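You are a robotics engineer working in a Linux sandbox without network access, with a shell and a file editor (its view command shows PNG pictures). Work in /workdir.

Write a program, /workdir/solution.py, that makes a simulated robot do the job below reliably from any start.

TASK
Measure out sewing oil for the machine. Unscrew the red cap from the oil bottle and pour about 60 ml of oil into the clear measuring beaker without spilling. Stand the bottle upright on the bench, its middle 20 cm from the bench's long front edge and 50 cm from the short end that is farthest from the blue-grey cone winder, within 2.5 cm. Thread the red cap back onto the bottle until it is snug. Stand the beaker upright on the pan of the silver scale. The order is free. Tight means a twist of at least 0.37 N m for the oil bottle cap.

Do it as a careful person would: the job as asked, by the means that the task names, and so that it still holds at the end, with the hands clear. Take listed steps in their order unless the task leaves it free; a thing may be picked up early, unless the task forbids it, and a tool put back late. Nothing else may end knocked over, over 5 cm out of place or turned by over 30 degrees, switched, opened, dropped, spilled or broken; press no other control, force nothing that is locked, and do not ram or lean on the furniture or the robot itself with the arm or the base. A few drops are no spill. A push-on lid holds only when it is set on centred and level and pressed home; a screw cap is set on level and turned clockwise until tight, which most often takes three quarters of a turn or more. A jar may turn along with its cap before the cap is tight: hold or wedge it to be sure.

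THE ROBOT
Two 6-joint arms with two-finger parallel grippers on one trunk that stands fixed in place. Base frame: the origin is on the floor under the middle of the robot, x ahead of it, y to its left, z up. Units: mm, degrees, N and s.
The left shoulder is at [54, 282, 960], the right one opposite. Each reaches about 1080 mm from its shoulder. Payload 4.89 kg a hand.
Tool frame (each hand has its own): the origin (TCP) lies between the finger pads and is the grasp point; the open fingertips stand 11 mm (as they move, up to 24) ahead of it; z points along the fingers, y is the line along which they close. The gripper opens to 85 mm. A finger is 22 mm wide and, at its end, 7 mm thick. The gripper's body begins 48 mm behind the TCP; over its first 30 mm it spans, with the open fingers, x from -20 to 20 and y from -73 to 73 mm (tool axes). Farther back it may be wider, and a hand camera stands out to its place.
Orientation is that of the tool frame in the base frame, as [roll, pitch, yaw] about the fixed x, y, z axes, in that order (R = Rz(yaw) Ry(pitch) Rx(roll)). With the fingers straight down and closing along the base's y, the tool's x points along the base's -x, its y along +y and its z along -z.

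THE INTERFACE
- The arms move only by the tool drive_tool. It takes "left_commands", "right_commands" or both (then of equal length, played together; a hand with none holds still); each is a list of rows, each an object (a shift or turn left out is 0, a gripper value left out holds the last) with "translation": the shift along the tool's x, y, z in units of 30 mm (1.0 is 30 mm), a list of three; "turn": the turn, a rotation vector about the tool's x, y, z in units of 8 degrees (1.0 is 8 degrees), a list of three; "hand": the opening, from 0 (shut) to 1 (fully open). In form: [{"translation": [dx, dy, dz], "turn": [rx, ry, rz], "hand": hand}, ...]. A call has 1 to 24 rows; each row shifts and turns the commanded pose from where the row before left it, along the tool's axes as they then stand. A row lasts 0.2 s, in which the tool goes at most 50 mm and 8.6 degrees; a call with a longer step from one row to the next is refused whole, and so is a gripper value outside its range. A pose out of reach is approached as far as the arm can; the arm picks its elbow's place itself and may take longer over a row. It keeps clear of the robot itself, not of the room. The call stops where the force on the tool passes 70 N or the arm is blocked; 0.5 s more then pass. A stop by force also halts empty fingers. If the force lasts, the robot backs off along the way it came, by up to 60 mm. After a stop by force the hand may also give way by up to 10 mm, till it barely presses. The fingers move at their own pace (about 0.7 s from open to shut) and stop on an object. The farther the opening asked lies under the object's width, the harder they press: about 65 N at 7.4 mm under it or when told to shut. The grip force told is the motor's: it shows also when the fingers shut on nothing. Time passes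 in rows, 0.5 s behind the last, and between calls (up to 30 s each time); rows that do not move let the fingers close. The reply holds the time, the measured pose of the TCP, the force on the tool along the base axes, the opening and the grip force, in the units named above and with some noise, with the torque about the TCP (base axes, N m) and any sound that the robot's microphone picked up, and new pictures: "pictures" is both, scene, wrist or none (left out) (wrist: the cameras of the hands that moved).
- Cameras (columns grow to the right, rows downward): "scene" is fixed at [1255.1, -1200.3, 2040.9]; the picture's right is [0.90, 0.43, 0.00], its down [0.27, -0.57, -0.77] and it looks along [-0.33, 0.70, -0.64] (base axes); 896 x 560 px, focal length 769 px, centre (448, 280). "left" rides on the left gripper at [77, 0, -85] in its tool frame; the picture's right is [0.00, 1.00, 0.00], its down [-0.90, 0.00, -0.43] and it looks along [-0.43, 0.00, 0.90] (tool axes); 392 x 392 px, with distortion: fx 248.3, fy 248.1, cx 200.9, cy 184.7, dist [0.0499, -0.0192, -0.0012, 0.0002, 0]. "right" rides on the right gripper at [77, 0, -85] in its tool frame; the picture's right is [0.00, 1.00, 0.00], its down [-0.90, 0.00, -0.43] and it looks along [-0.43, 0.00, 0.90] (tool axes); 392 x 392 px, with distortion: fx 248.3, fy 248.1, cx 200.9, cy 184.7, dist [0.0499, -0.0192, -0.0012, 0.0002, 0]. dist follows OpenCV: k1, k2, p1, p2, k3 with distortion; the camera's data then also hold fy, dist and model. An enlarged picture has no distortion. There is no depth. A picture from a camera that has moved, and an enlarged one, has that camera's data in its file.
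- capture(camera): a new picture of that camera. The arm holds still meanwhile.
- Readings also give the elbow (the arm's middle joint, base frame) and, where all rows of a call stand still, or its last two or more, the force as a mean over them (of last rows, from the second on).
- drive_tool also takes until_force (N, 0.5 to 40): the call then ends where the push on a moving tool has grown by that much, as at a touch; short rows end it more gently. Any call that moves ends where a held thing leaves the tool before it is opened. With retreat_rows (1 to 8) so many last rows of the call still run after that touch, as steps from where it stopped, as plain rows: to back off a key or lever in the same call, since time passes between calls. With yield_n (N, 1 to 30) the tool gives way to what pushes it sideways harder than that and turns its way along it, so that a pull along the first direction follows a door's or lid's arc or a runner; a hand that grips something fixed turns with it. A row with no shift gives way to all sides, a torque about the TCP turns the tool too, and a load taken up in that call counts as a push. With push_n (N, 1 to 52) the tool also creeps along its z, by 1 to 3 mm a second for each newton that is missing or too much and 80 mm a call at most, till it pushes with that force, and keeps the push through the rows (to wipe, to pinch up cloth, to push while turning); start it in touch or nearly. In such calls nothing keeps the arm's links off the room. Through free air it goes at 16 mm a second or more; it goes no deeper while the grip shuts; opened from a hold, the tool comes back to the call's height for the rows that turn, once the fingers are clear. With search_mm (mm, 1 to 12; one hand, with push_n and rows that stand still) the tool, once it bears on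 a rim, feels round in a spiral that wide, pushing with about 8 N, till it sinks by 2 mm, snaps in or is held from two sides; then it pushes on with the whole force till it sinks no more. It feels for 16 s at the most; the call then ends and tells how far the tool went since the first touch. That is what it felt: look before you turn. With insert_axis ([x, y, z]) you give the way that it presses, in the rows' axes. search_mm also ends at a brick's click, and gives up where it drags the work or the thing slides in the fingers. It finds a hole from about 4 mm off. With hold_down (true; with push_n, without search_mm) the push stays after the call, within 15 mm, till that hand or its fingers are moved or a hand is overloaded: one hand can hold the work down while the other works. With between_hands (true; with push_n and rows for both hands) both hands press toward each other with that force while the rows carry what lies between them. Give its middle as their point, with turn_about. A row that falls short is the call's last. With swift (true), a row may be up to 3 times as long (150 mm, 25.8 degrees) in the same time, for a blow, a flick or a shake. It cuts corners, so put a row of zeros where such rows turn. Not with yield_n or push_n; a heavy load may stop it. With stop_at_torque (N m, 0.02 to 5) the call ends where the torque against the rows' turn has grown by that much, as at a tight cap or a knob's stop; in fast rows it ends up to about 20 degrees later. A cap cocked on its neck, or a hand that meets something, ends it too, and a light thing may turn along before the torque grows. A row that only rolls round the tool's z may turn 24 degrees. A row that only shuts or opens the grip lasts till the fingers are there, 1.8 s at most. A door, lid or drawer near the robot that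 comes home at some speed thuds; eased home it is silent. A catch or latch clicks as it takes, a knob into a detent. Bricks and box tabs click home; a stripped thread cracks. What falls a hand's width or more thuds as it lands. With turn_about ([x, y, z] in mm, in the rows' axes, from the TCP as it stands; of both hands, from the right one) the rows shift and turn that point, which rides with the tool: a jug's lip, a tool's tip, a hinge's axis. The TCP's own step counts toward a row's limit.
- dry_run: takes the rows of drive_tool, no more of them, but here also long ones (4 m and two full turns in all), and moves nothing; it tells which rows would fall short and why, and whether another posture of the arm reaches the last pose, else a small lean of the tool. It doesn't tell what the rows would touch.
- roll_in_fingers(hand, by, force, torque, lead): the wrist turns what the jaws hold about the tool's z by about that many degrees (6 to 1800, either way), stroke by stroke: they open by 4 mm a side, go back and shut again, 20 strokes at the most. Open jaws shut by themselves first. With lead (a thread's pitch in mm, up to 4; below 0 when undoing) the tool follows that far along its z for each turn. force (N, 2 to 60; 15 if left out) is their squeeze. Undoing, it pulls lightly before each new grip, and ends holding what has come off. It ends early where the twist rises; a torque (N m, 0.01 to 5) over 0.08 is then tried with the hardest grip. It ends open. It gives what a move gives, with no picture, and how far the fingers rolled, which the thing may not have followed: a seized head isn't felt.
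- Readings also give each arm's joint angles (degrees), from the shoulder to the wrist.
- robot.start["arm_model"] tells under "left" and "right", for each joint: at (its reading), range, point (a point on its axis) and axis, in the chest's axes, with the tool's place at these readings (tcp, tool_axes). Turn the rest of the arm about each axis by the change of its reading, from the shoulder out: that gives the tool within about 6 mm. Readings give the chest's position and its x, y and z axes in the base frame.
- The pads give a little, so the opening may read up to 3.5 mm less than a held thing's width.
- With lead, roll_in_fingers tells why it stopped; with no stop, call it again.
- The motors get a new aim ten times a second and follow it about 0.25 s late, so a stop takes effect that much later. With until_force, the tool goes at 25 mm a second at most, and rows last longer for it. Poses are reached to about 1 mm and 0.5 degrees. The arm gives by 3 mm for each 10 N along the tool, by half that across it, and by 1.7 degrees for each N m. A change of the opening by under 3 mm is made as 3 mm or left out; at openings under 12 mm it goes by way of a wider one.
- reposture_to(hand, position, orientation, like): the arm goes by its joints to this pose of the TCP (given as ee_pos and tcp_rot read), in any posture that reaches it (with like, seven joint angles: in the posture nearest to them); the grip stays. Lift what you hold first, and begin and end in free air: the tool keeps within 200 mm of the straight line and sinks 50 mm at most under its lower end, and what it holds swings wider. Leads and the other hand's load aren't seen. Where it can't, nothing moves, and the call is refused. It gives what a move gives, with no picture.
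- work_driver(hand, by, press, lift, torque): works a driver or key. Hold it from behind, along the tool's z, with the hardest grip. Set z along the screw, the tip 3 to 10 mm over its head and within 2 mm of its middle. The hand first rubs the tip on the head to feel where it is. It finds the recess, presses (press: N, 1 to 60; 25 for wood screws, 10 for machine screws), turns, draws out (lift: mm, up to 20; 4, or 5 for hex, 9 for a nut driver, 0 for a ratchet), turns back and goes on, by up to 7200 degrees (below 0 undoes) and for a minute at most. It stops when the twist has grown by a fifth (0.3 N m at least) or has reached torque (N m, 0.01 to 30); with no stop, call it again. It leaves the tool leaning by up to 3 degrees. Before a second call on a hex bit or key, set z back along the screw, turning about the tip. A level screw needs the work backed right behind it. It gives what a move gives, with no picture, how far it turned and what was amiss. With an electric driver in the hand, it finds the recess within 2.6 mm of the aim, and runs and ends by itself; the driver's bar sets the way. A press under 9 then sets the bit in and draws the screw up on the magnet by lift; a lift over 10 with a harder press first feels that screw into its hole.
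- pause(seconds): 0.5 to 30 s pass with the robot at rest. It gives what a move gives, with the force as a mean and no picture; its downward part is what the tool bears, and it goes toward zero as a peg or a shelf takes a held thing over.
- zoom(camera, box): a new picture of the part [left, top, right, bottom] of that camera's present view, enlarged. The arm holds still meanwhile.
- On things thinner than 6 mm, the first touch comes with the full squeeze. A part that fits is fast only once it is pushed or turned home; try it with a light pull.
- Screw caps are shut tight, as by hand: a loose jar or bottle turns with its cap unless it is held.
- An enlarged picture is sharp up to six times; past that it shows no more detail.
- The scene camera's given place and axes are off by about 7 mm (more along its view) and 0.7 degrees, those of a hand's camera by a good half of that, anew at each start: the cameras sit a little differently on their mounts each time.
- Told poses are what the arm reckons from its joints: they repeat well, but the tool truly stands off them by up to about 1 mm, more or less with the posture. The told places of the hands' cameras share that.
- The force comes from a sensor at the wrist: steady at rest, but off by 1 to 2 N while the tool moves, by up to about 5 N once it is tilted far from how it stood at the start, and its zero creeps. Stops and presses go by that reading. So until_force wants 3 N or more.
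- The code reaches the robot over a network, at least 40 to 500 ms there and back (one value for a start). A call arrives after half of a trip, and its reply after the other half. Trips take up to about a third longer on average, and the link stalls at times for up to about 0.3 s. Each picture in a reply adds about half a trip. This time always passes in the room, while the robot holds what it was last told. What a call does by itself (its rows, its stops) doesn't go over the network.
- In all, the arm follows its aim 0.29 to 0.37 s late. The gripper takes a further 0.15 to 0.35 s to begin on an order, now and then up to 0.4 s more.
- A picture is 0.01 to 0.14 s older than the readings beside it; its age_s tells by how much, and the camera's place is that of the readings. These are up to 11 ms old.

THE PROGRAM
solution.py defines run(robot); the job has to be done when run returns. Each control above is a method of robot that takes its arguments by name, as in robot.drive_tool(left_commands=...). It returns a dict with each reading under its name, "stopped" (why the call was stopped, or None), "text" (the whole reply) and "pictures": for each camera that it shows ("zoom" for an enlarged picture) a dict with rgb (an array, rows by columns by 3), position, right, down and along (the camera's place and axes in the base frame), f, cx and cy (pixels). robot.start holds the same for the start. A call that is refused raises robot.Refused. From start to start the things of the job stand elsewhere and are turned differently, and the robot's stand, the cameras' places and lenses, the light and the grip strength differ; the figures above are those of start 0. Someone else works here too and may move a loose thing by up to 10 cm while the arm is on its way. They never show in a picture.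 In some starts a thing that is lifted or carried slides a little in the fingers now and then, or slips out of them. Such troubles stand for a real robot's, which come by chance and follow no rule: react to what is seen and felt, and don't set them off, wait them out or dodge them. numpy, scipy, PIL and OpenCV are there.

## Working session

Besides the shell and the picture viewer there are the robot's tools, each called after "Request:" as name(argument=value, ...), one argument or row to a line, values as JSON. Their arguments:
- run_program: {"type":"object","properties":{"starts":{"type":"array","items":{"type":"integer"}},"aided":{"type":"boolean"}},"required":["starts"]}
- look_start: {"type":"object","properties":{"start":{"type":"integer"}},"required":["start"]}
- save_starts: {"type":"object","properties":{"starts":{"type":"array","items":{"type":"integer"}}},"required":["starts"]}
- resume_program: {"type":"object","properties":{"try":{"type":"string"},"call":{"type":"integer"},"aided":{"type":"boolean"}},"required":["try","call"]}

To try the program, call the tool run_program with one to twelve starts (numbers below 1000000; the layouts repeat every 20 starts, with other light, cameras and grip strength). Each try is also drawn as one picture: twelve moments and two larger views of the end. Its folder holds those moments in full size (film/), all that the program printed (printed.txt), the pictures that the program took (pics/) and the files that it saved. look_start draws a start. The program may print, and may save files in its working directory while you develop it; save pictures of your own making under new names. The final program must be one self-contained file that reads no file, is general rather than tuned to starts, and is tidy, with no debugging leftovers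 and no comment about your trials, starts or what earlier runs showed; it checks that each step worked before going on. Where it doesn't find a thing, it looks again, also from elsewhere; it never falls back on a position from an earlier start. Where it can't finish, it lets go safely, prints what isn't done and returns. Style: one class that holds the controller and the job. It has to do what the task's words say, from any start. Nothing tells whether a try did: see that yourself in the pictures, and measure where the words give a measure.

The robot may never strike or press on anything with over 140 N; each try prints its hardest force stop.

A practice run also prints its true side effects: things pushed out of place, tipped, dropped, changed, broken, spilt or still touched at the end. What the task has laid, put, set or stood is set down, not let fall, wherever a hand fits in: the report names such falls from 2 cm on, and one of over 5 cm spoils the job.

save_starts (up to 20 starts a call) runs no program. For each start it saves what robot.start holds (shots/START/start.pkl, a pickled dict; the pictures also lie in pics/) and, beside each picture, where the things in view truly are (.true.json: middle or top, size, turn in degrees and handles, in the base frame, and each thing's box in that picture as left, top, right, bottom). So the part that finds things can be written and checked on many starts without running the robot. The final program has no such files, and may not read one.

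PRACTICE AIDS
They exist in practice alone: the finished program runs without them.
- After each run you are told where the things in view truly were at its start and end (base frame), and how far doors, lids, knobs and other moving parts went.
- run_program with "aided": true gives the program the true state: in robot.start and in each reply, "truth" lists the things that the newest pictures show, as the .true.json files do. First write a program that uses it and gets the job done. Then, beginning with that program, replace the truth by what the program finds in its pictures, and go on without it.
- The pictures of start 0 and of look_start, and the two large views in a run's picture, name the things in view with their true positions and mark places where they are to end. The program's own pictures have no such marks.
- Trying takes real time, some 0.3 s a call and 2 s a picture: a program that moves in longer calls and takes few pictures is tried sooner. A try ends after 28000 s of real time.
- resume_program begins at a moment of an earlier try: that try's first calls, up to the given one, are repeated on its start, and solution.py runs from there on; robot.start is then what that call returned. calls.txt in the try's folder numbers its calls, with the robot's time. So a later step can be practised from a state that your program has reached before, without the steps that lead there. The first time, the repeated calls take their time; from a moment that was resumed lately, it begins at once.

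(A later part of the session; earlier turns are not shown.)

Request:
run_program(
  starts=[212,213,214,215,216,217,218,219,220,221,222,223],
)

```text
start 212: the program ran to its end; ended at 198 s after 184 calls; force stops 0; side effects: none; picture: runs/035_start212/film.png
truly, at the start (base frame, mm): sewing oil bottle middle [841.0, 22.0, 879.0], turned 116.0 degrees; measuring beaker middle [604.0, -210.0, 843.0], turned -133.0 degrees; work bench top top [720.0, 400.0, 800.0], turned -90.0 degrees; bench scale pan top [928.0, -240.0, 818.0], turned -90.0 degrees
truly, at the end (base frame, mm): sewing oil bottle middle [690.0, 148.0, 879.0], turned 127.0 degrees; measuring beaker middle [928.0, -242.0, 861.0], turned -142.0 degrees; work bench top top [720.0, 400.0, 800.0], turned -90.0 degrees; bench scale pan top [928.0, -240.0, 818.0], turned -90.0 degrees; oil bottle cap middle [690.0, 148.0, 954.0], turned -173.0 degrees; gauge plunger middle [910.0, 450.0, 983.0], slid to 49.8 (shut 0.0, open 50.0)
truly, parts that move: bench scale tare button slides from 0 (shut) to 2 (open) mm: -0 at the start, -0 to -0 on the way, -0 at the end; gauge plunger slides from 0 (shut) to 50 (open) mm: 49.8 at the start, 49.8 to 49.8 on the way, 49.8 at the end; thickness gauge needle turns from -5 (shut) to 305 (open) degrees: 298.8 at the start, 298.8 to 298.8 on the way, 298.8 at the end; print button slides from 0 (shut) to 5 (open) mm: -0 at the start, -0 to -0 on the way, -0 at the end; printer lid turns from 0 (shut) to 105 (open) degrees: -0 at the start, -0 to -0 on the way, -0 at the end
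Poured 52 g of oil. All is done.

start 213: the program ran to its end; ended at 184 s after 172 calls; force stops 0; side effects: none; picture: runs/035_start213/film.png
truly, at the start (base frame, mm): sewing oil bottle middle [786.0, 82.0, 879.0], turned -136.0 degrees; measuring beaker middle [909.0, 39.0, 843.0], turned -81.0 degrees; work bench top top [770.0, 450.0, 800.0], turned -90.0 degrees; bench scale pan top [978.0, -190.0, 818.0], turned -90.0 degrees; oil bottle cap middle [786.0, 82.0, 953.0], turned -136.0 degrees
truly, at the end (base frame, mm): sewing oil bottle middle [738.0, 196.0, 879.0], turned -124.0 degrees; measuring beaker middle [979.0, -190.0, 861.0], turned -155.0 degrees; work bench top top [770.0, 450.0, 800.0], turned -90.0 degrees; bench scale pan top [978.0, -190.0, 818.0], turned -90.0 degrees; oil bottle cap middle [738.0, 196.0, 954.0], turned -75.0 degrees; gauge plunger middle [960.0, 500.0, 983.0], slid to 49.8 (shut 0.0, open 50.0)
truly, parts that move: bench scale tare button slides from 0 (shut) to 2 (open) mm: -0 at the start, -0 to -0 on the way, -0 at the end; thickness gauge needle turns from -5 (shut) to 305 (open) degrees: 298.8 at the start, 298.8 to 298.8 on the way, 298.8 at the end; gauge plunger slides from 0 (shut) to 50 (open) mm: 49.8 at the start, 49.8 to 49.8 on the way, 49.8 at the end; print button slides from 0 (shut) to 5 (open) mm: -0 at the start, -0 to -0 on the way, -0 at the end; printer lid turns from 0 (shut) to 105 (open) degrees: -0 at the start, -0 to -0 on the way, -0 at the end
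Poured 51 g of oil. All is done.

start 214: the program ran to its end; ended at 278 s after 173 calls; force stops 0; side effects: none; picture: runs/035_start214/film.png
truly, at the start (base frame, mm): sewing oil bottle middle [679.0, 183.0, 879.0], turned -127.0 degrees; measuring beaker middle [734.0, 65.0, 843.0], turned -163.0 degrees; work bench top top [670.0, 500.0, 800.0], turned -90.0 degrees; bench scale pan top [878.0, -140.0, 818.0], turned -90.0 degrees; oil bottle cap middle [679.0, 183.0, 953.0], turned -127.0 degrees
truly, at the end (base frame, mm): sewing oil bottle middle [646.0, 254.0, 879.0], turned -117.0 degrees; measuring beaker middle [878.0, -137.0, 861.0], turned 170.0 degrees; work bench top top [670.0, 500.0, 800.0], turned -90.0 degrees; bench scale pan top [878.0, -140.0, 818.0], turned -90.0 degrees; oil bottle cap middle [646.0, 254.0, 954.0], turned -64.0 degrees; gauge plunger middle [860.0, 550.0, 983.0], slid to 49.8 (shut 0.0, open 50.0)
truly, parts that move: bench scale tare button slides from 0 (shut) to 2 (open) mm: -0 at the start, -0 to -0 on the way, -0 at the end; gauge plunger slides from 0 (shut) to 50 (open) mm: 49.8 at the start, 49.8 to 49.8 on the way, 49.8 at the end; print button slides from 0 (shut) to 5 (open) mm: -0 at the start, -0 to -0 on the way, -0 at the end; thickness gauge needle turns from -5 (shut) to 305 (open) degrees: 298.8 at the start, 298.8 to 298.8 on the way, 298.8 at the end
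Poured 53 g of oil. All is done.

start 215: the program ran to its end; ended at 217 s after 171 calls; force stops 0; side effects: none; picture: runs/035_start215/film.png
truly, at the start (base frame, mm): sewing oil bottle middle [731.0, 77.0, 879.0], turned -71.0 degrees; measuring beaker middle [838.0, -14.0, 843.0], turned 160.0 degrees; work bench top top [720.0, 400.0, 800.0], turned -90.0 degrees; bench scale pan top [928.0, -240.0, 818.0], turned -90.0 degrees; oil bottle cap middle [731.0, 77.0, 953.0], turned -71.0 degrees; bench scale tare button middle [824.0, -295.0, 819.0], slid to -0.0 (shut 0.0, open 2.0)
truly, at the end (base frame, mm): sewing oil bottle middle [691.0, 149.0, 879.0], turned -65.0 degrees; measuring beaker middle [931.0, -239.0, 861.0], turned 125.0 degrees; work bench top top [720.0, 400.0, 800.0], turned -90.0 degrees; bench scale pan top [928.0, -240.0, 818.0], turned -90.0 degrees; oil bottle cap middle [691.0, 149.0, 954.0], turned -11.0 degrees; gauge plunger middle [910.0, 450.0, 983.0], slid to 49.8 (shut 0.0, open 50.0)
truly, parts that move: bench scale tare button slides from 0 (shut) to 2 (open) mm: -0 at the start, -0 to -0 on the way, -0 at the end; gauge plunger slides from 0 (shut) to 50 (open) mm: 49.8 at the start, 49.8 to 49.8 on the way, 49.8 at the end; print button slides from 0 (shut) to 5 (open) mm: -0 at the start, -0 to -0 on the way, -0 at the end; printer lid turns from 0 (shut) to 105 (open) degrees: -0 at the start, -0 to -0 on the way, -0 at the end; thickness gauge needle turns from -5 (shut) to 305 (open) degrees: 298.8 at the start, 298.8 to 298.8 on the way, 298.8 at the end
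Poured 51 g of oil. All is done.

start 216: the program ran to its end; ended at 206 s after 168 calls; force stops 0; side effects: none; picture: runs/035_start216/film.png
truly, at the start (base frame, mm): sewing oil bottle middle [786.0, 76.0, 879.0], turned -179.0 degrees; measuring beaker middle [536.0, -108.0, 843.0], turned -137.0 degrees; work bench top top [670.0, 450.0, 800.0], turned -90.0 degrees; bench scale pan top [878.0, -190.0, 818.0], turned -90.0 degrees; oil bottle cap middle [786.0, 76.0, 953.0], turned -179.0 degrees; gauge plunger middle [860.0, 500.0, 983.0], slid to 49.8 (shut 0.0, open 50.0)
truly, at the end (base frame, mm): sewing oil bottle middle [643.0, 203.0, 879.0], turned -178.0 degrees; measuring beaker middle [879.0, -185.0, 861.0], turned -153.0 degrees; work bench top top [670.0, 450.0, 800.0], turned -90.0 degrees; bench scale pan top [878.0, -190.0, 818.0], turned -90.0 degrees; oil bottle cap middle [643.0, 203.0, 954.0], turned -116.0 degrees; gauge plunger middle [860.0, 500.0, 983.0], slid to 49.8 (shut 0.0, open 50.0)
truly, parts that move: gauge plunger slides from 0 (shut) to 50 (open) mm: 49.8 at the start, 49.8 to 49.8 on the way, 49.8 at the end; bench scale tare button slides from 0 (shut) to 2 (open) mm: -0 at the start, -0 to -0 on the way, -0 at the end; thickness gauge needle turns from -5 (shut) to 305 (open) degrees: 298.8 at the start, 298.8 to 298.8 on the way, 298.8 at the end; print button slides from 0 (shut) to 5 (open) mm: -0 at the start, -0 to -0 on the way, -0 at the end; printer lid turns from 0 (shut) to 105 (open) degrees: -0 at the start, -0 to -0 on the way, -0 at the end
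Poured 54 g of oil. All is done.

start 217: the program ran to its end; ended at 198 s after 172 calls; force stops 0; side effects: none; picture: runs/035_start217/film.png
truly, at the start (base frame, mm): sewing oil bottle middle [705.0, 102.0, 879.0], turned 74.0 degrees; measuring beaker middle [564.0, -199.0, 843.0], turned 171.0 degrees; work bench top top [720.0, 450.0, 800.0], turned -90.0 degrees; bench scale pan top [928.0, -190.0, 818.0], turned -90.0 degrees; oil bottle cap middle [705.0, 102.0, 953.0], turned 74.0 degrees
truly, at the end (base frame, mm): sewing oil bottle middle [691.0, 201.0, 879.0], turned 79.0 degrees; measuring beaker middle [930.0, -190.0, 861.0], turned 163.0 degrees; work bench top top [720.0, 450.0, 800.0], turned -90.0 degrees; bench scale pan top [928.0, -190.0, 818.0], turned -90.0 degrees; oil bottle cap middle [691.0, 201.0, 954.0], turned 133.0 degrees; gauge plunger middle [910.0, 500.0, 983.0], slid to 49.8 (shut 0.0, open 50.0)
truly, parts that move: bench scale tare button slides from 0 (shut) to 2 (open) mm: -0 at the start, -0 to -0 on the way, -0 at the end; gauge plunger slides from 0 (shut) to 50 (open) mm: 49.8 at the start, 49.8 to 49.8 on the way, 49.8 at the end; print button slides from 0 (shut) to 5 (open) mm: -0 at the start, -0 to -0 on the way, -0 at the end; thickness gauge needle turns from -5 (shut) to 305 (open) degrees: 298.8 at the start, 298.8 to 298.8 on the way, 298.8 at the end
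Poured 51 g of oil. All is done.

start 218: the program ran to its end; ended at 243 s after 161 calls; force stops 0; side effects: none; picture: runs/035_start218/film.png
truly, at the start (base frame, mm): sewing oil bottle middle [714.0, 154.0, 879.0], turned -32.0 degrees; measuring beaker middle [663.0, -25.0, 843.0], turned -73.0 degrees; work bench top top [670.0, 500.0, 800.0], turned -90.0 degrees; bench scale pan top [878.0, -140.0, 818.0], turned -90.0 degrees; oil bottle cap middle [714.0, 154.0, 953.0], turned -32.0 degrees
truly, at the end (base frame, mm): sewing oil bottle middle [638.0, 249.0, 879.0], turned -25.0 degrees; measuring beaker middle [875.0, -138.0, 861.0], turned -86.0 degrees; work bench top top [670.0, 500.0, 800.0], turned -90.0 degrees; bench scale pan top [878.0, -140.0, 818.0], turned -90.0 degrees; oil bottle cap middle [638.0, 249.0, 954.0], turned 28.0 degrees; gauge plunger middle [860.0, 550.0, 983.0], slid to 49.8 (shut 0.0, open 50.0)
truly, parts that move: bench scale tare button slides from 0 (shut) to 2 (open) mm: -0 at the start, -0 to -0 on the way, -0 at the end; gauge plunger slides from 0 (shut) to 50 (open) mm: 49.8 at the start, 49.8 to 49.8 on the way, 49.8 at the end; print button slides from 0 (shut) to 5 (open) mm: -0 at the start, -0 to -0 on the way, -0 at the end; printer lid turns from 0 (shut) to 105 (open) degrees: -0 at the start, -0 to -0 on the way, -0 at the end; thickness gauge needle turns from -5 (shut) to 305 (open) degrees: 298.8 at the start, 298.8 to 298.8 on the way, 298.8 at the end
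Poured 51 g of oil. All is done.

start 219: the program ran to its end; ended at 217 s after 164 calls; force stops 0; side effects: none; picture: runs/035_start219/film.png
truly, at the start (base frame, mm): sewing oil bottle middle [720.0, 120.0, 879.0], turned -90.0 degrees; measuring beaker middle [600.0, 172.0, 843.0], turned 50.0 degrees; work bench top top [720.0, 450.0, 800.0], turned -90.0 degrees; bench scale pan top [928.0, -190.0, 818.0], turned -90.0 degrees; oil bottle cap middle [720.0, 120.0, 953.0], turned -90.0 degrees
truly, at the end (base frame, mm): sewing oil bottle middle [690.0, 199.0, 879.0], turned -86.0 degrees; measuring beaker middle [928.0, -189.0, 861.0], turned 17.0 degrees; work bench top top [720.0, 450.0, 800.0], turned -90.0 degrees; bench scale pan top [928.0, -190.0, 818.0], turned -90.0 degrees; oil bottle cap middle [690.0, 199.0, 954.0], turned -32.0 degrees; gauge plunger middle [910.0, 500.0, 983.0], slid to 49.8 (shut 0.0, open 50.0)
truly, parts that move: bench scale tare button slides from 0 (shut) to 2 (open) mm: -0 at the start, -0 to -0 on the way, -0 at the end; gauge plunger slides from 0 (shut) to 50 (open) mm: 49.8 at the start, 49.8 to 49.8 on the way, 49.8 at the end; thickness gauge needle turns from -5 (shut) to 305 (open) degrees: 298.8 at the start, 298.8 to 298.8 on the way, 298.8 at the end; print button slides from 0 (shut) to 5 (open) mm: -0 at the start, -0 to -0 on the way, -0 at the end
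Poured 52 g of oil. All is done.

start 220: the program ran to its end; ended at 241 s after 187 calls; force stops 0; side effects: none; picture: runs/035_start220/film.png
truly, at the start (base frame, mm): sewing oil bottle middle [828.0, 97.0, 879.0], turned 103.0 degrees; measuring beaker middle [648.0, 131.0, 843.0], turned 72.0 degrees; work bench top top [770.0, 450.0, 800.0], turned -90.0 degrees; bench scale pan top [978.0, -190.0, 818.0], turned -90.0 degrees; oil bottle cap middle [828.0, 97.0, 953.0], turned 103.0 degrees
truly, at the end (base frame, mm): sewing oil bottle middle [747.0, 203.0, 879.0], turned 117.0 degrees; measuring beaker middle [984.0, -188.0, 861.0], turned 41.0 degrees; work bench top top [770.0, 450.0, 800.0], turned -90.0 degrees; bench scale pan top [978.0, -190.0, 818.0], turned -90.0 degrees; oil bottle cap middle [747.0, 203.0, 954.0], turned 163.0 degrees; gauge plunger middle [960.0, 500.0, 983.0], slid to 49.8 (shut 0.0, open 50.0)
truly, parts that move: bench scale tare button slides from 0 (shut) to 2 (open) mm: -0 at the start, -0 to -0 on the way, -0 at the end; thickness gauge needle turns from -5 (shut) to 305 (open) degrees: 298.8 at the start, 298.8 to 298.8 on the way, 298.8 at the end; gauge plunger slides from 0 (shut) to 50 (open) mm: 49.8 at the start, 49.8 to 49.8 on the way, 49.8 at the end; print button slides from 0 (shut) to 5 (open) mm: -0 at the start, -0 to -0 on the way, -0 at the end; printer lid turns from 0 (shut) to 105 (open) degrees: -0 at the start, -0 to -0 on the way, -0 at the end
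Poured 51 g of oil. All is done.

start 221: the program ran to its end; ended at 207 s after 183 calls; force stops 0; side effects: none; picture: runs/035_start221/film.png
truly, at the start (base frame, mm): sewing oil bottle middle [775.0, 145.0, 879.0], turned 91.0 degrees; measuring beaker middle [869.0, 170.0, 843.0], turned -123.0 degrees; work bench top top [770.0, 500.0, 800.0], turned -90.0 degrees; bench scale pan top [978.0, -140.0, 818.0], turned -90.0 degrees; oil bottle cap middle [775.0, 145.0, 953.0], turned 91.0 degrees; gauge plunger middle [960.0, 550.0, 983.0], slid to 49.8 (shut 0.0, open 50.0)
truly, at the end (base frame, mm): sewing oil bottle middle [739.0, 247.0, 879.0], turned 95.0 degrees; measuring beaker middle [978.0, -142.0, 861.0], turned -153.0 degrees; work bench top top [770.0, 500.0, 800.0], turned -90.0 degrees; bench scale pan top [978.0, -140.0, 818.0], turned -90.0 degrees; oil bottle cap middle [739.0, 247.0, 954.0], turned 148.0 degrees; gauge plunger middle [960.0, 550.0, 983.0], slid to 49.8 (shut 0.0, open 50.0)
truly, parts that move: gauge plunger slides from 0 (shut) to 50 (open) mm: 49.8 at the start, 49.8 to 49.8 on the way, 49.8 at the end; bench scale tare button slides from 0 (shut) to 2 (open) mm: -0 at the start, -0 to -0 on the way, -0 at the end; print button slides from 0 (shut) to 5 (open) mm: -0 at the start, -0 to -0 on the way, -0 at the end; thickness gauge needle turns from -5 (shut) to 305 (open) degrees: 298.8 at the start, 298.8 to 298.8 on the way, 298.8 at the end; printer lid turns from 0 (shut) to 105 (open) degrees: -0 at the start, -0 to -0 on the way, -0 at the end
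Poured 51 g of oil. All is done.

start 222: the program ran to its end; ended at 272 s after 161 calls; force stops 0; side effects: none; picture: runs/035_start222/film.png
truly, at the start (base frame, mm): sewing oil bottle middle [655.0, 162.0, 879.0], turned -51.0 degrees; measuring beaker middle [637.0, -45.0, 843.0], turned 102.0 degrees; work bench top top [670.0, 500.0, 800.0], turned -90.0 degrees; bench scale pan top [878.0, -140.0, 818.0], turned -90.0 degrees; oil bottle cap middle [655.0, 162.0, 953.0], turned -51.0 degrees
truly, at the end (base frame, mm): sewing oil bottle middle [636.0, 251.0, 879.0], turned -48.0 degrees; measuring beaker middle [874.0, -138.0, 861.0], turned 89.0 degrees; work bench top top [670.0, 500.0, 800.0], turned -90.0 degrees; bench scale pan top [878.0, -140.0, 818.0], turned -90.0 degrees; oil bottle cap middle [636.0, 251.0, 954.0], turned 8.0 degrees; gauge plunger middle [860.0, 550.0, 983.0], slid to 49.8 (shut 0.0, open 50.0)
truly, parts that move: bench scale tare button slides from 0 (shut) to 2 (open) mm: -0 at the start, -0 to -0 on the way, -0 at the end; gauge plunger slides from 0 (shut) to 50 (open) mm: 49.8 at the start, 49.8 to 49.8 on the way, 49.8 at the end; thickness gauge needle turns from -5 (shut) to 305 (open) degrees: 298.8 at the start, 298.8 to 298.8 on the way, 298.8 at the end; print button slides from 0 (shut) to 5 (open) mm: -0 at the start, -0 to -0 on the way, -0 at the end
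Poured 52 g of oil. All is done.

start 223: the program ran to its end; ended at 216 s after 184 calls; force stops 0; side effects: none; picture: runs/035_start223/film.png
truly, at the start (base frame, mm): sewing oil bottle middle [803.0, 59.0, 879.0], turned 8.0 degrees; measuring beaker middle [706.0, -13.0, 843.0], turned 132.0 degrees; work bench top top [720.0, 450.0, 800.0], turned -90.0 degrees; bench scale pan top [928.0, -190.0, 818.0], turned -90.0 degrees; oil bottle cap middle [803.0, 59.0, 953.0], turned 8.0 degrees
truly, at the end (base frame, mm): sewing oil bottle middle [690.0, 198.0, 879.0], turned 19.0 degrees; measuring beaker middle [929.0, -191.0, 861.0], turned 115.0 degrees; work bench top top [720.0, 450.0, 800.0], turned -90.0 degrees; bench scale pan top [928.0, -190.0, 818.0], turned -90.0 degrees; oil bottle cap middle [690.0, 198.0, 954.0], turned 75.0 degrees; gauge plunger middle [910.0, 500.0, 983.0], slid to 49.8 (shut 0.0, open 50.0)
truly, parts that move: bench scale tare button slides from 0 (shut) to 2 (open) mm: -0 at the start, -0 to -0 on the way, -0 at the end; gauge plunger slides from 0 (shut) to 50 (open) mm: 49.8 at the start, 49.8 to 49.8 on the way, 49.8 at the end; printer lid turns from 0 (shut) to 105 (open) degrees: -0 at the start, -0 to -0 on the way, -0 at the end; thickness gauge needle turns from -5 (shut) to 305 (open) degrees: 298.8 at the start, 298.8 to 298.8 on the way, 298.8 at the end
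Poured 55 g of oil. All is done.
```

```bash
cd /workdir; cmp solution.py dev/job.py && echo same; ls runs/035_start212; python3 - <<'EOF'
import numpy as np, cv2, glob
# (bench top x, y), bottle end, pan, beaker end, copied from the run report
R={212:((720,400),(690,148),(928,-240),(928,-242)),213:((770,450),(738,196),(978,-190),(979,-190)),214:((670,500),(646,254),(878,-140),(878,-137)),
215:((720,400),(691,149),(928,-240),(931,-239)),216:((670,450),(643,203),(878,-190),(879,-185)),217:((720,450),(691,201),(928,-190),(930,-190)),
218:((670,500),(638,249),(878,-140),(875,-138)),219:((720,450),(690,199),(928,-190),(928,-189)),220:((770,450),(747,203),(978,-190),(984,-188)),
221:((770,500),(739,247),(978,-140),(978,-142)),222:((670,500),(636,251),(878,-140),(874,-138)),223:((720,450),(690,198),(928,-190),(929,-191))}
tiles=[]
for s,(top,bot,pan,bea) in R.items():
    print(s,'bottle off goal %.1f mm'%np.hypot(bot[0]-top[0]+30,bot[1]-top[1]+250),'beaker off pan middle %.1f mm'%np.hypot(*np.subtract(pan,bea)))
    im=cv2.imread(f'runs/035_start{s}/film.png')[600:,:640]
    im=cv2.resize(im,(512,320)); cv2.putText(im,str(s),(5,22),0,0.8,(0,0,255),2); tiles.append(im)
cv2.imwrite('dev/ends035.png',np.vstack([np.hstack(tiles[i:i+3]) for i in range(0,12,3)]))
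EOF
```

```text
same
calls.txt
film
film.png
pics
printed.txt
solution.py
212 bottle off goal 2.0 mm beaker off pan middle 2.0 mm
213 bottle off goal 4.5 mm beaker off pan middle 1.0 mm
214 bottle off goal 7.2 mm beaker off pan middle 3.0 mm
215 bottle off goal 1.4 mm beaker off pan middle 3.2 mm
216 bottle off goal 4.2 mm beaker off pan middle 5.1 mm
217 bottle off goal 1.4 mm beaker off pan middle 2.0 mm
218 bottle off goal 2.2 mm beaker off pan middle 3.6 mm
219 bottle off goal 1.0 mm beaker off pan middle 1.0 mm
220 bottle off goal 7.6 mm beaker off pan middle 6.3 mm
221 bottle off goal 3.2 mm beaker off pan middle 2.0 mm
222 bottle off goal 4.1 mm beaker off pan middle 4.5 mm
223 bottle off goal 2.0 mm beaker off pan middle 1.4 mm
```

View /workdir/dev/ends035.png

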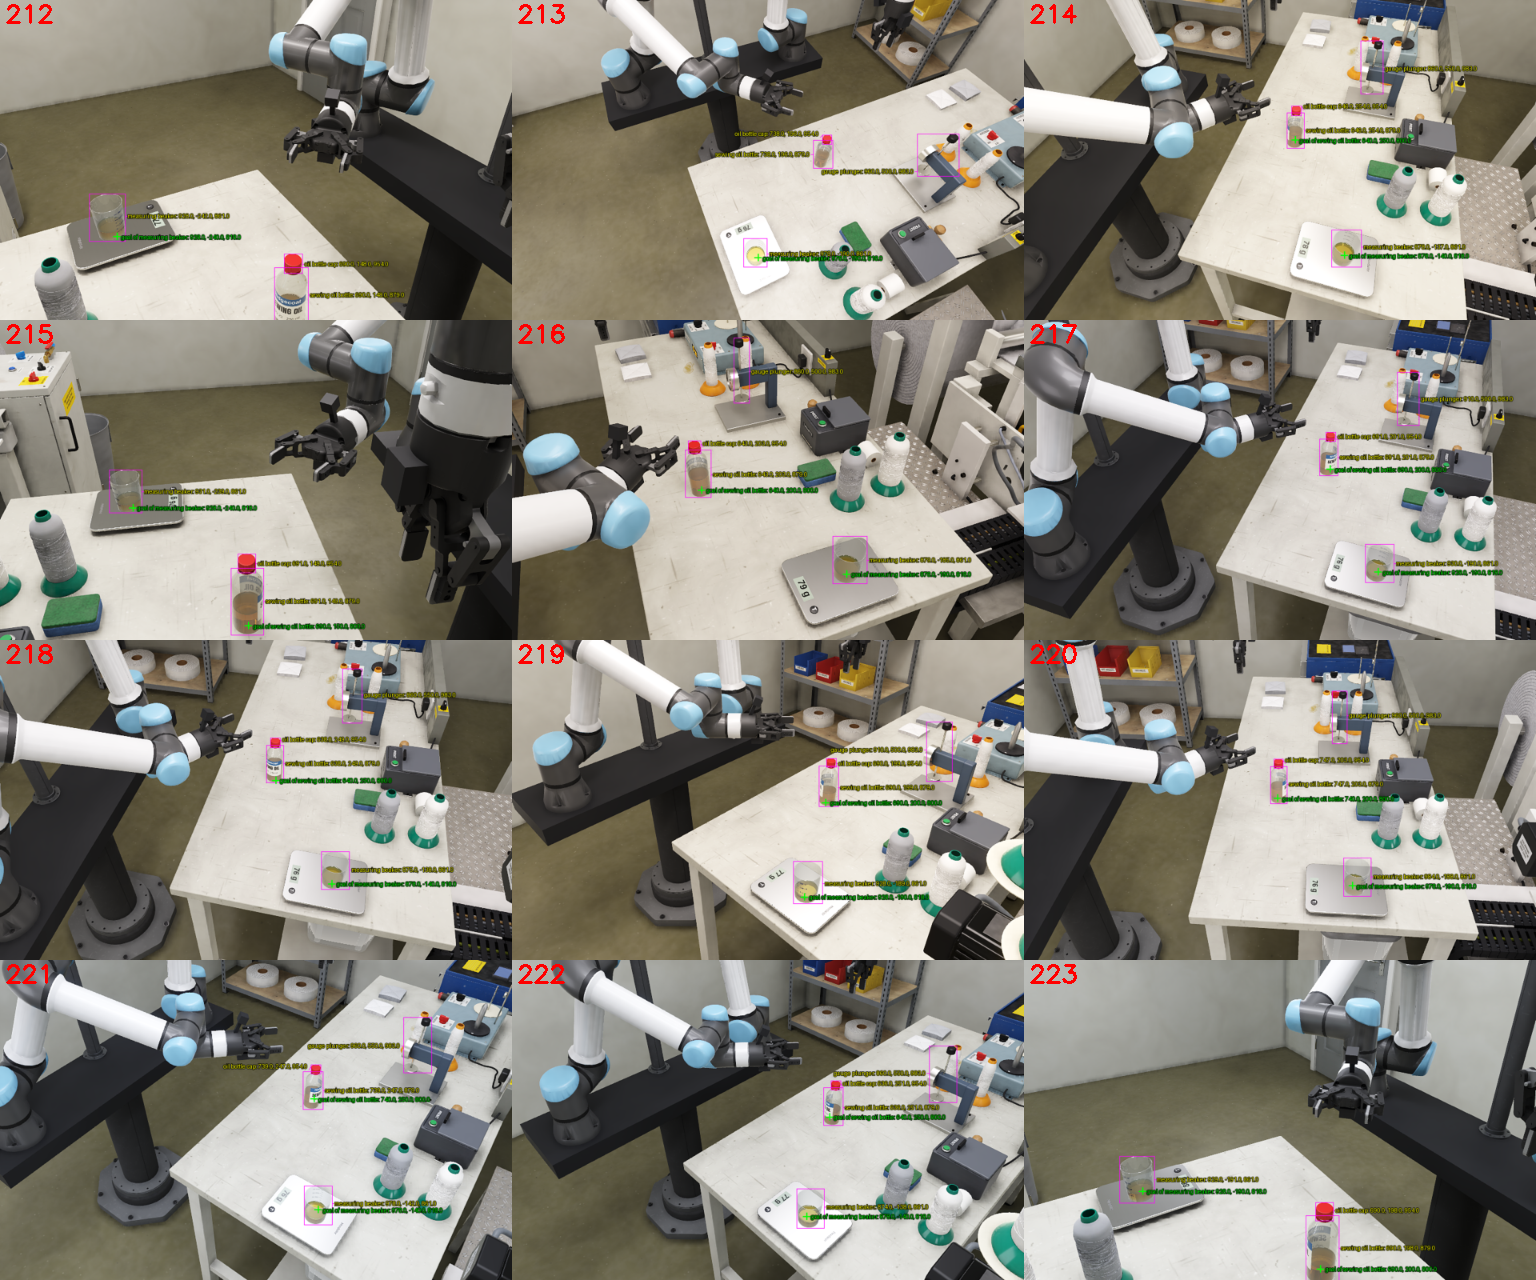

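Request:
run_program(
  starts=[224,225,226,227,228,229,230,231],
)

```text
start 224: the program ran to its end; ended at 209 s after 186 calls; force stops 0; side effects: none; picture: runs/036_start224/film.png
truly, at the start (base frame, mm): sewing oil bottle middle [778.0, 126.0, 879.0], turned 28.0 degrees; measuring beaker middle [551.0, -236.0, 843.0], turned 137.0 degrees; work bench top top [720.0, 450.0, 800.0], turned -90.0 degrees; bench scale pan top [928.0, -190.0, 818.0], turned -90.0 degrees; oil bottle cap middle [778.0, 126.0, 953.0], turned 28.0 degrees
truly, at the end (base frame, mm): sewing oil bottle middle [691.0, 201.0, 879.0], turned 31.0 degrees; measuring beaker middle [931.0, -187.0, 861.0], turned 131.0 degrees; work bench top top [720.0, 450.0, 800.0], turned -90.0 degrees; bench scale pan top [928.0, -190.0, 818.0], turned -90.0 degrees; oil bottle cap middle [691.0, 201.0, 954.0], turned 70.0 degrees; gauge plunger middle [910.0, 500.0, 983.0], slid to 49.8 (shut 0.0, open 50.0)
truly, parts that move: bench scale tare button slides from 0 (shut) to 2 (open) mm: -0 at the start, -0 to -0 on the way, -0 at the end; gauge plunger slides from 0 (shut) to 50 (open) mm: 49.8 at the start, 49.8 to 49.8 on the way, 49.8 at the end; print button slides from 0 (shut) to 5 (open) mm: -0 at the start, -0 to -0 on the way, -0 at the end; printer lid turns from 0 (shut) to 105 (open) degrees: -0 at the start, -0 to -0 on the way, -0 at the end; thickness gauge needle turns from -5 (shut) to 305 (open) degrees: 298.8 at the start, 298.8 to 298.8 on the way, 298.8 at the end
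Poured 54 g of oil. All is done.

start 225: the program ran to its end; ended at 238 s after 171 calls; force stops 0; side effects: none; picture: runs/036_start225/film.png
truly, at the start (base frame, mm): sewing oil bottle middle [892.0, 126.0, 879.0], turned 179.0 degrees; measuring beaker middle [926.0, -23.0, 843.0], turned -137.0 degrees; work bench top top [770.0, 450.0, 800.0], turned -90.0 degrees; bench scale pan top [978.0, -190.0, 818.0], turned -90.0 degrees; oil bottle cap middle [892.0, 126.0, 953.0], turned 179.0 degrees
truly, at the end (base frame, mm): sewing oil bottle middle [740.0, 199.0, 879.0], turned -174.0 degrees; measuring beaker middle [975.0, -187.0, 861.0], turned -147.0 degrees; work bench top top [770.0, 450.0, 800.0], turned -90.0 degrees; bench scale pan top [978.0, -190.0, 818.0], turned -90.0 degrees; oil bottle cap middle [740.0, 199.0, 954.0], turned -119.0 degrees; gauge plunger middle [960.0, 500.0, 983.0], slid to 49.8 (shut 0.0, open 50.0)
truly, parts that move: bench scale tare button slides from 0 (shut) to 2 (open) mm: -0 at the start, -0 to -0 on the way, -0 at the end; gauge plunger slides from 0 (shut) to 50 (open) mm: 49.8 at the start, 49.8 to 49.8 on the way, 49.8 at the end; print button slides from 0 (shut) to 5 (open) mm: -0 at the start, -0 to -0 on the way, -0 at the end; printer lid turns from 0 (shut) to 105 (open) degrees: -0 at the start, -0 to -0 on the way, -0 at the end; thickness gauge needle turns from -5 (shut) to 305 (open) degrees: 298.8 at the start, 298.8 to 298.8 on the way, 298.8 at the end
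Poured 51 g of oil. All is done.

start 226: the program ran to its end; ended at 267 s after 160 calls; force stops 0; side effects: none; picture: runs/036_start226/film.png
truly, at the start (base frame, mm): sewing oil bottle middle [867.0, 59.0, 879.0], turned -96.0 degrees; measuring beaker middle [653.0, -172.0, 843.0], turned 154.0 degrees; work bench top top [770.0, 450.0, 800.0], turned -90.0 degrees; bench scale pan top [978.0, -190.0, 818.0], turned -90.0 degrees
truly, at the end (base frame, mm): sewing oil bottle middle [739.0, 201.0, 879.0], turned -92.0 degrees; measuring beaker middle [977.0, -187.0, 861.0], turned 145.0 degrees; work bench top top [770.0, 450.0, 800.0], turned -90.0 degrees; bench scale pan top [978.0, -190.0, 818.0], turned -90.0 degrees; oil bottle cap middle [739.0, 201.0, 954.0], turned -33.0 degrees; gauge plunger middle [960.0, 500.0, 983.0], slid to 49.8 (shut 0.0, open 50.0)
truly, parts that move: bench scale tare button slides from 0 (shut) to 2 (open) mm: -0 at the start, -0 to -0 on the way, -0 at the end; gauge plunger slides from 0 (shut) to 50 (open) mm: 49.8 at the start, 49.8 to 49.8 on the way, 49.8 at the end; print button slides from 0 (shut) to 5 (open) mm: -0 at the start, -0 to -0 on the way, -0 at the end; printer lid turns from 0 (shut) to 105 (open) degrees: -0 at the start, -0 to -0 on the way, -0 at the end; thickness gauge needle turns from -5 (shut) to 305 (open) degrees: 298.8 at the start, 298.8 to 298.8 on the way, 298.8 at the end
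Poured 51 g of oil. All is done.

start 227: the program ran to its end; ended at 207 s after 160 calls; force stops 0; side effects: none; picture: runs/036_start227/film.png
truly, at the start (base frame, mm): sewing oil bottle middle [791.0, 164.0, 879.0], turned -57.0 degrees; measuring beaker middle [516.0, 130.0, 843.0], turned -179.0 degrees; work bench top top [670.0, 500.0, 800.0], turned -90.0 degrees; bench scale pan top [878.0, -140.0, 818.0], turned -90.0 degrees; oil bottle cap middle [791.0, 164.0, 953.0], turned -57.0 degrees; gauge plunger middle [860.0, 550.0, 983.0], slid to 49.8 (shut 0.0, open 50.0)
truly, at the end (base frame, mm): sewing oil bottle middle [638.0, 247.0, 879.0], turned -47.0 degrees; measuring beaker middle [876.0, -142.0, 861.0], turned 149.0 degrees; work bench top top [670.0, 500.0, 800.0], turned -90.0 degrees; bench scale pan top [878.0, -140.0, 818.0], turned -90.0 degrees; oil bottle cap middle [638.0, 247.0, 954.0], turned 7.0 degrees; gauge plunger middle [860.0, 550.0, 983.0], slid to 49.8 (shut 0.0, open 50.0)
truly, parts that move: gauge plunger slides from 0 (shut) to 50 (open) mm: 49.8 at the start, 49.8 to 49.8 on the way, 49.8 at the end; bench scale tare button slides from 0 (shut) to 2 (open) mm: -0 at the start, -0 to -0 on the way, -0 at the end; print button slides from 0 (shut) to 5 (open) mm: -0 at the start, -0 to -0 on the way, -0 at the end; printer lid turns from 0 (shut) to 105 (open) degrees: -0 at the start, -0 to -0 on the way, -0 at the end; thickness gauge needle turns from -5 (shut) to 305 (open) degrees: 298.8 at the start, 298.8 to 298.8 on the way, 298.8 at the end
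Poured 53 g of oil. All is done.

start 228: the program ran to its end; ended at 196 s after 171 calls; force stops 0; side effects: none; picture: runs/036_start228/film.png
truly, at the start (base frame, mm): sewing oil bottle middle [816.0, 56.0, 879.0], turned 91.0 degrees; measuring beaker middle [663.0, 65.0, 843.0], turned 22.0 degrees; work bench top top [770.0, 450.0, 800.0], turned -90.0 degrees; bench scale pan top [978.0, -190.0, 818.0], turned -90.0 degrees; oil bottle cap middle [816.0, 56.0, 953.0], turned 90.0 degrees
truly, at the end (base frame, mm): sewing oil bottle middle [739.0, 202.0, 879.0], turned 97.0 degrees; measuring beaker middle [980.0, -186.0, 861.0], turned -9.0 degrees; work bench top top [770.0, 450.0, 800.0], turned -90.0 degrees; bench scale pan top [978.0, -190.0, 818.0], turned -90.0 degrees; oil bottle cap middle [739.0, 202.0, 954.0], turned 162.0 degrees; gauge plunger middle [960.0, 500.0, 983.0], slid to 49.8 (shut 0.0, open 50.0)
truly, parts that move: bench scale tare button slides from 0 (shut) to 2 (open) mm: -0 at the start, -0 to -0 on the way, -0 at the end; gauge plunger slides from 0 (shut) to 50 (open) mm: 49.8 at the start, 49.8 to 49.8 on the way, 49.8 at the end; thickness gauge needle turns from -5 (shut) to 305 (open) degrees: 298.8 at the start, 298.8 to 298.8 on the way, 298.8 at the end; print button slides from 0 (shut) to 5 (open) mm: -0 at the start, -0 to -0 on the way, -0 at the end
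Poured 51 g of oil. All is done.

start 229: the program ran to its end; ended at 243 s after 180 calls; force stops 0; side effects: none; picture: runs/036_start229/film.png
truly, at the start (base frame, mm): sewing oil bottle middle [853.0, 109.0, 879.0], turned 27.0 degrees; measuring beaker middle [639.0, -49.0, 843.0], turned -5.0 degrees; work bench top top [770.0, 450.0, 800.0], turned -90.0 degrees; bench scale pan top [978.0, -190.0, 818.0], turned -90.0 degrees; oil bottle cap middle [853.0, 109.0, 953.0], turned 26.0 degrees
truly, at the end (base frame, mm): sewing oil bottle middle [739.0, 199.0, 879.0], turned 28.0 degrees; measuring beaker middle [970.0, -190.0, 861.0], turned -23.0 degrees; work bench top top [770.0, 450.0, 800.0], turned -90.0 degrees; bench scale pan top [978.0, -190.0, 818.0], turned -90.0 degrees; oil bottle cap middle [739.0, 199.0, 954.0], turned 87.0 degrees; gauge plunger middle [960.0, 500.0, 983.0], slid to 49.8 (shut 0.0, open 50.0)
truly, parts that move: bench scale tare button slides from 0 (shut) to 2 (open) mm: -0 at the start, -0 to -0 on the way, -0 at the end; gauge plunger slides from 0 (shut) to 50 (open) mm: 49.8 at the start, 49.8 to 49.8 on the way, 49.8 at the end; print button slides from 0 (shut) to 5 (open) mm: -0 at the start, -0 to -0 on the way, -0 at the end; printer lid turns from 0 (shut) to 105 (open) degrees: -0 at the start, -0 to -0 on the way, -0 at the end; thickness gauge needle turns from -5 (shut) to 305 (open) degrees: 298.8 at the start, 298.8 to 298.8 on the way, 298.8 at the end
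Poured 53 g of oil. All is done.

start 230: the program ran to its end; ended at 220 s after 173 calls; force stops 0; side effects: none; picture: runs/036_start230/film.png
truly, at the start (base frame, mm): sewing oil bottle middle [766.0, 66.0, 879.0], turned -5.0 degrees; measuring beaker middle [669.0, -264.0, 843.0], turned 147.0 degrees; work bench top top [720.0, 450.0, 800.0], turned -90.0 degrees; bench scale pan top [928.0, -190.0, 818.0], turned -90.0 degrees; oil bottle cap middle [766.0, 66.0, 953.0], turned -5.0 degrees; bench scale tare button middle [824.0, -245.0, 819.0], slid to -0.0 (shut 0.0, open 2.0)
truly, at the end (base frame, mm): sewing oil bottle middle [690.0, 199.0, 879.0], turned 3.0 degrees; measuring beaker middle [926.0, -191.0, 861.0], turned 146.0 degrees; work bench top top [720.0, 450.0, 800.0], turned -90.0 degrees; bench scale pan top [928.0, -190.0, 818.0], turned -90.0 degrees; oil bottle cap middle [690.0, 199.0, 954.0], turned 58.0 degrees; gauge plunger middle [910.0, 500.0, 983.0], slid to 49.8 (shut 0.0, open 50.0)
truly, parts that move: bench scale tare button slides from 0 (shut) to 2 (open) mm: -0 at the start, -0 to -0 on the way, -0 at the end; gauge plunger slides from 0 (shut) to 50 (open) mm: 49.8 at the start, 49.8 to 49.8 on the way, 49.8 at the end; thickness gauge needle turns from -5 (shut) to 305 (open) degrees: 298.8 at the start, 298.8 to 298.8 on the way, 298.8 at the end; print button slides from 0 (shut) to 5 (open) mm: -0 at the start, -0 to -0 on the way, -0 at the end; printer lid turns from 0 (shut) to 105 (open) degrees: -0 at the start, -0 to -0 on the way, -0 at the end
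Poured 53 g of oil. All is done.

start 231: the program ran to its end; ended at 292 s after 158 calls; force stops 0; side effects: none; picture: runs/036_start231/film.png
truly, at the start (base frame, mm): sewing oil bottle middle [713.0, 102.0, 879.0], turned 160.0 degrees; measuring beaker middle [827.0, 53.0, 843.0], turned 99.0 degrees; work bench top top [720.0, 450.0, 800.0], turned -90.0 degrees; bench scale pan top [928.0, -190.0, 818.0], turned -90.0 degrees; thickness gauge needle middle [876.0, 497.0, 935.0], turned to 298.8 degrees (shut -5.0, open 305.0); oil bottle cap middle [713.0, 102.0, 953.0], turned 160.0 degrees; gauge plunger middle [910.0, 500.0, 983.0], slid to 49.8 (shut 0.0, open 50.0); bench scale tare button middle [824.0, -245.0, 819.0], slid to -0.0 (shut 0.0, open 2.0)
truly, at the end (base frame, mm): sewing oil bottle middle [689.0, 194.0, 879.0], turned 166.0 degrees; measuring beaker middle [926.0, -191.0, 861.0], turned 20.0 degrees; work bench top top [720.0, 450.0, 800.0], turned -90.0 degrees; bench scale pan top [928.0, -190.0, 818.0], turned -90.0 degrees; oil bottle cap middle [689.0, 194.0, 954.0], turned -142.0 degrees; gauge plunger middle [910.0, 500.0, 983.0], slid to 49.8 (shut 0.0, open 50.0)
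truly, parts that move: thickness gauge needle turns from -5 (shut) to 305 (open) degrees: 298.8 at the start, 298.8 to 298.8 on the way, 298.8 at the end; gauge plunger slides from 0 (shut) to 50 (open) mm: 49.8 at the start, 49.8 to 49.8 on the way, 49.8 at the end; bench scale tare button slides from 0 (shut) to 2 (open) mm: -0 at the start, -0 to -0 on the way, -0 at the end; print button slides from 0 (shut) to 5 (open) mm: -0 at the start, -0 to -0 on the way, -0 at the end; printer lid turns from 0 (shut) to 105 (open) degrees: -0 at the start, -0 to -0 on the way, -0 at the end
Poured 54 g of oil. All is done.
```

```bash
cd /workdir; cmp solution.py runs/036_start231/solution.py && cmp solution.py runs/035_start212/solution.py && echo "same file as tried"; grep -n -i -E "open\(|pickle|truth|harness|imwrite|import " solution.py; grep -n -i -E "#.*(trial|earlier run|start [0-9]|debug|todo)" solution.py; cat runs/03[56]_start*/printed.txt | sort | uniq -c; python3 - <<'EOF'
import numpy as np, cv2
R={224:((720,450),(691,201)),225:((770,450),(740,199)),226:((770,450),(739,201)),227:((670,500),(638,247)),228:((770,450),(739,202)),229:((770,450),(739,199)),230:((720,450),(690,199)),231:((720,450),(689,194))}
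tiles=[]
for s,(top,bot) in R.items():
    print(s,'bottle off goal %.1f mm'%np.hypot(bot[0]-top[0]+30,bot[1]-top[1]+250))
    im=cv2.resize(cv2.imread(f'runs/036_start{s}/film.png')[600:,:640],(512,320)); cv2.putText(im,str(s),(5,22),0,0.8,(0,0,255),2); tiles.append(im)
tiles.append(np.zeros_like(tiles[0]))
cv2.imwrite('dev/ends036.png',np.vstack([np.hstack(tiles[i:i+3]) for i in range(0,9,3)]))
EOF
```

```text
same file as tried
8:import itertools
9:from collections import Counter
11:import cv2
12:import numpy as np
13:from scipy.optimize import minimize
14:from scipy.spatial.transform import Rotation
      9 Poured 51 g of oil. All is done.
      3 Poured 52 g of oil. All is done.
      4 Poured 53 g of oil. All is done.
      3 Poured 54 g of oil. All is done.
      1 Poured 55 g of oil. All is done.
224 bottle off goal 1.4 mm
225 bottle off goal 1.0 mm
226 bottle off goal 1.4 mm
227 bottle off goal 3.6 mm
228 bottle off goal 2.2 mm
229 bottle off goal 1.4 mm
230 bottle off goal 1.0 mm
231 bottle off goal 6.1 mm
```

View /workdir/dev/ends036.png

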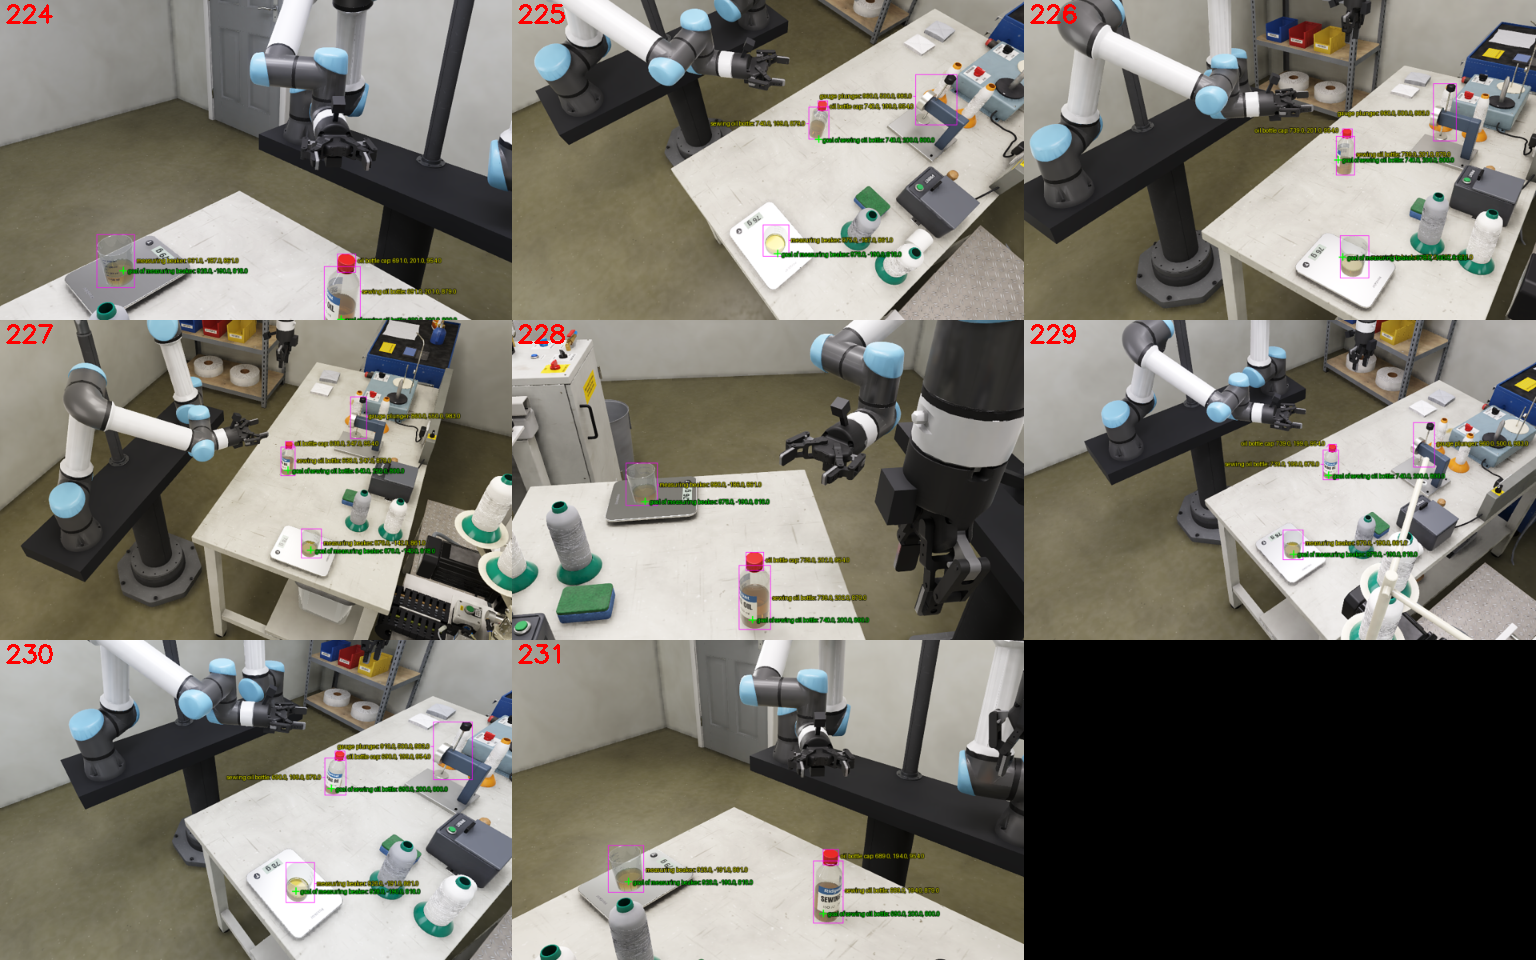

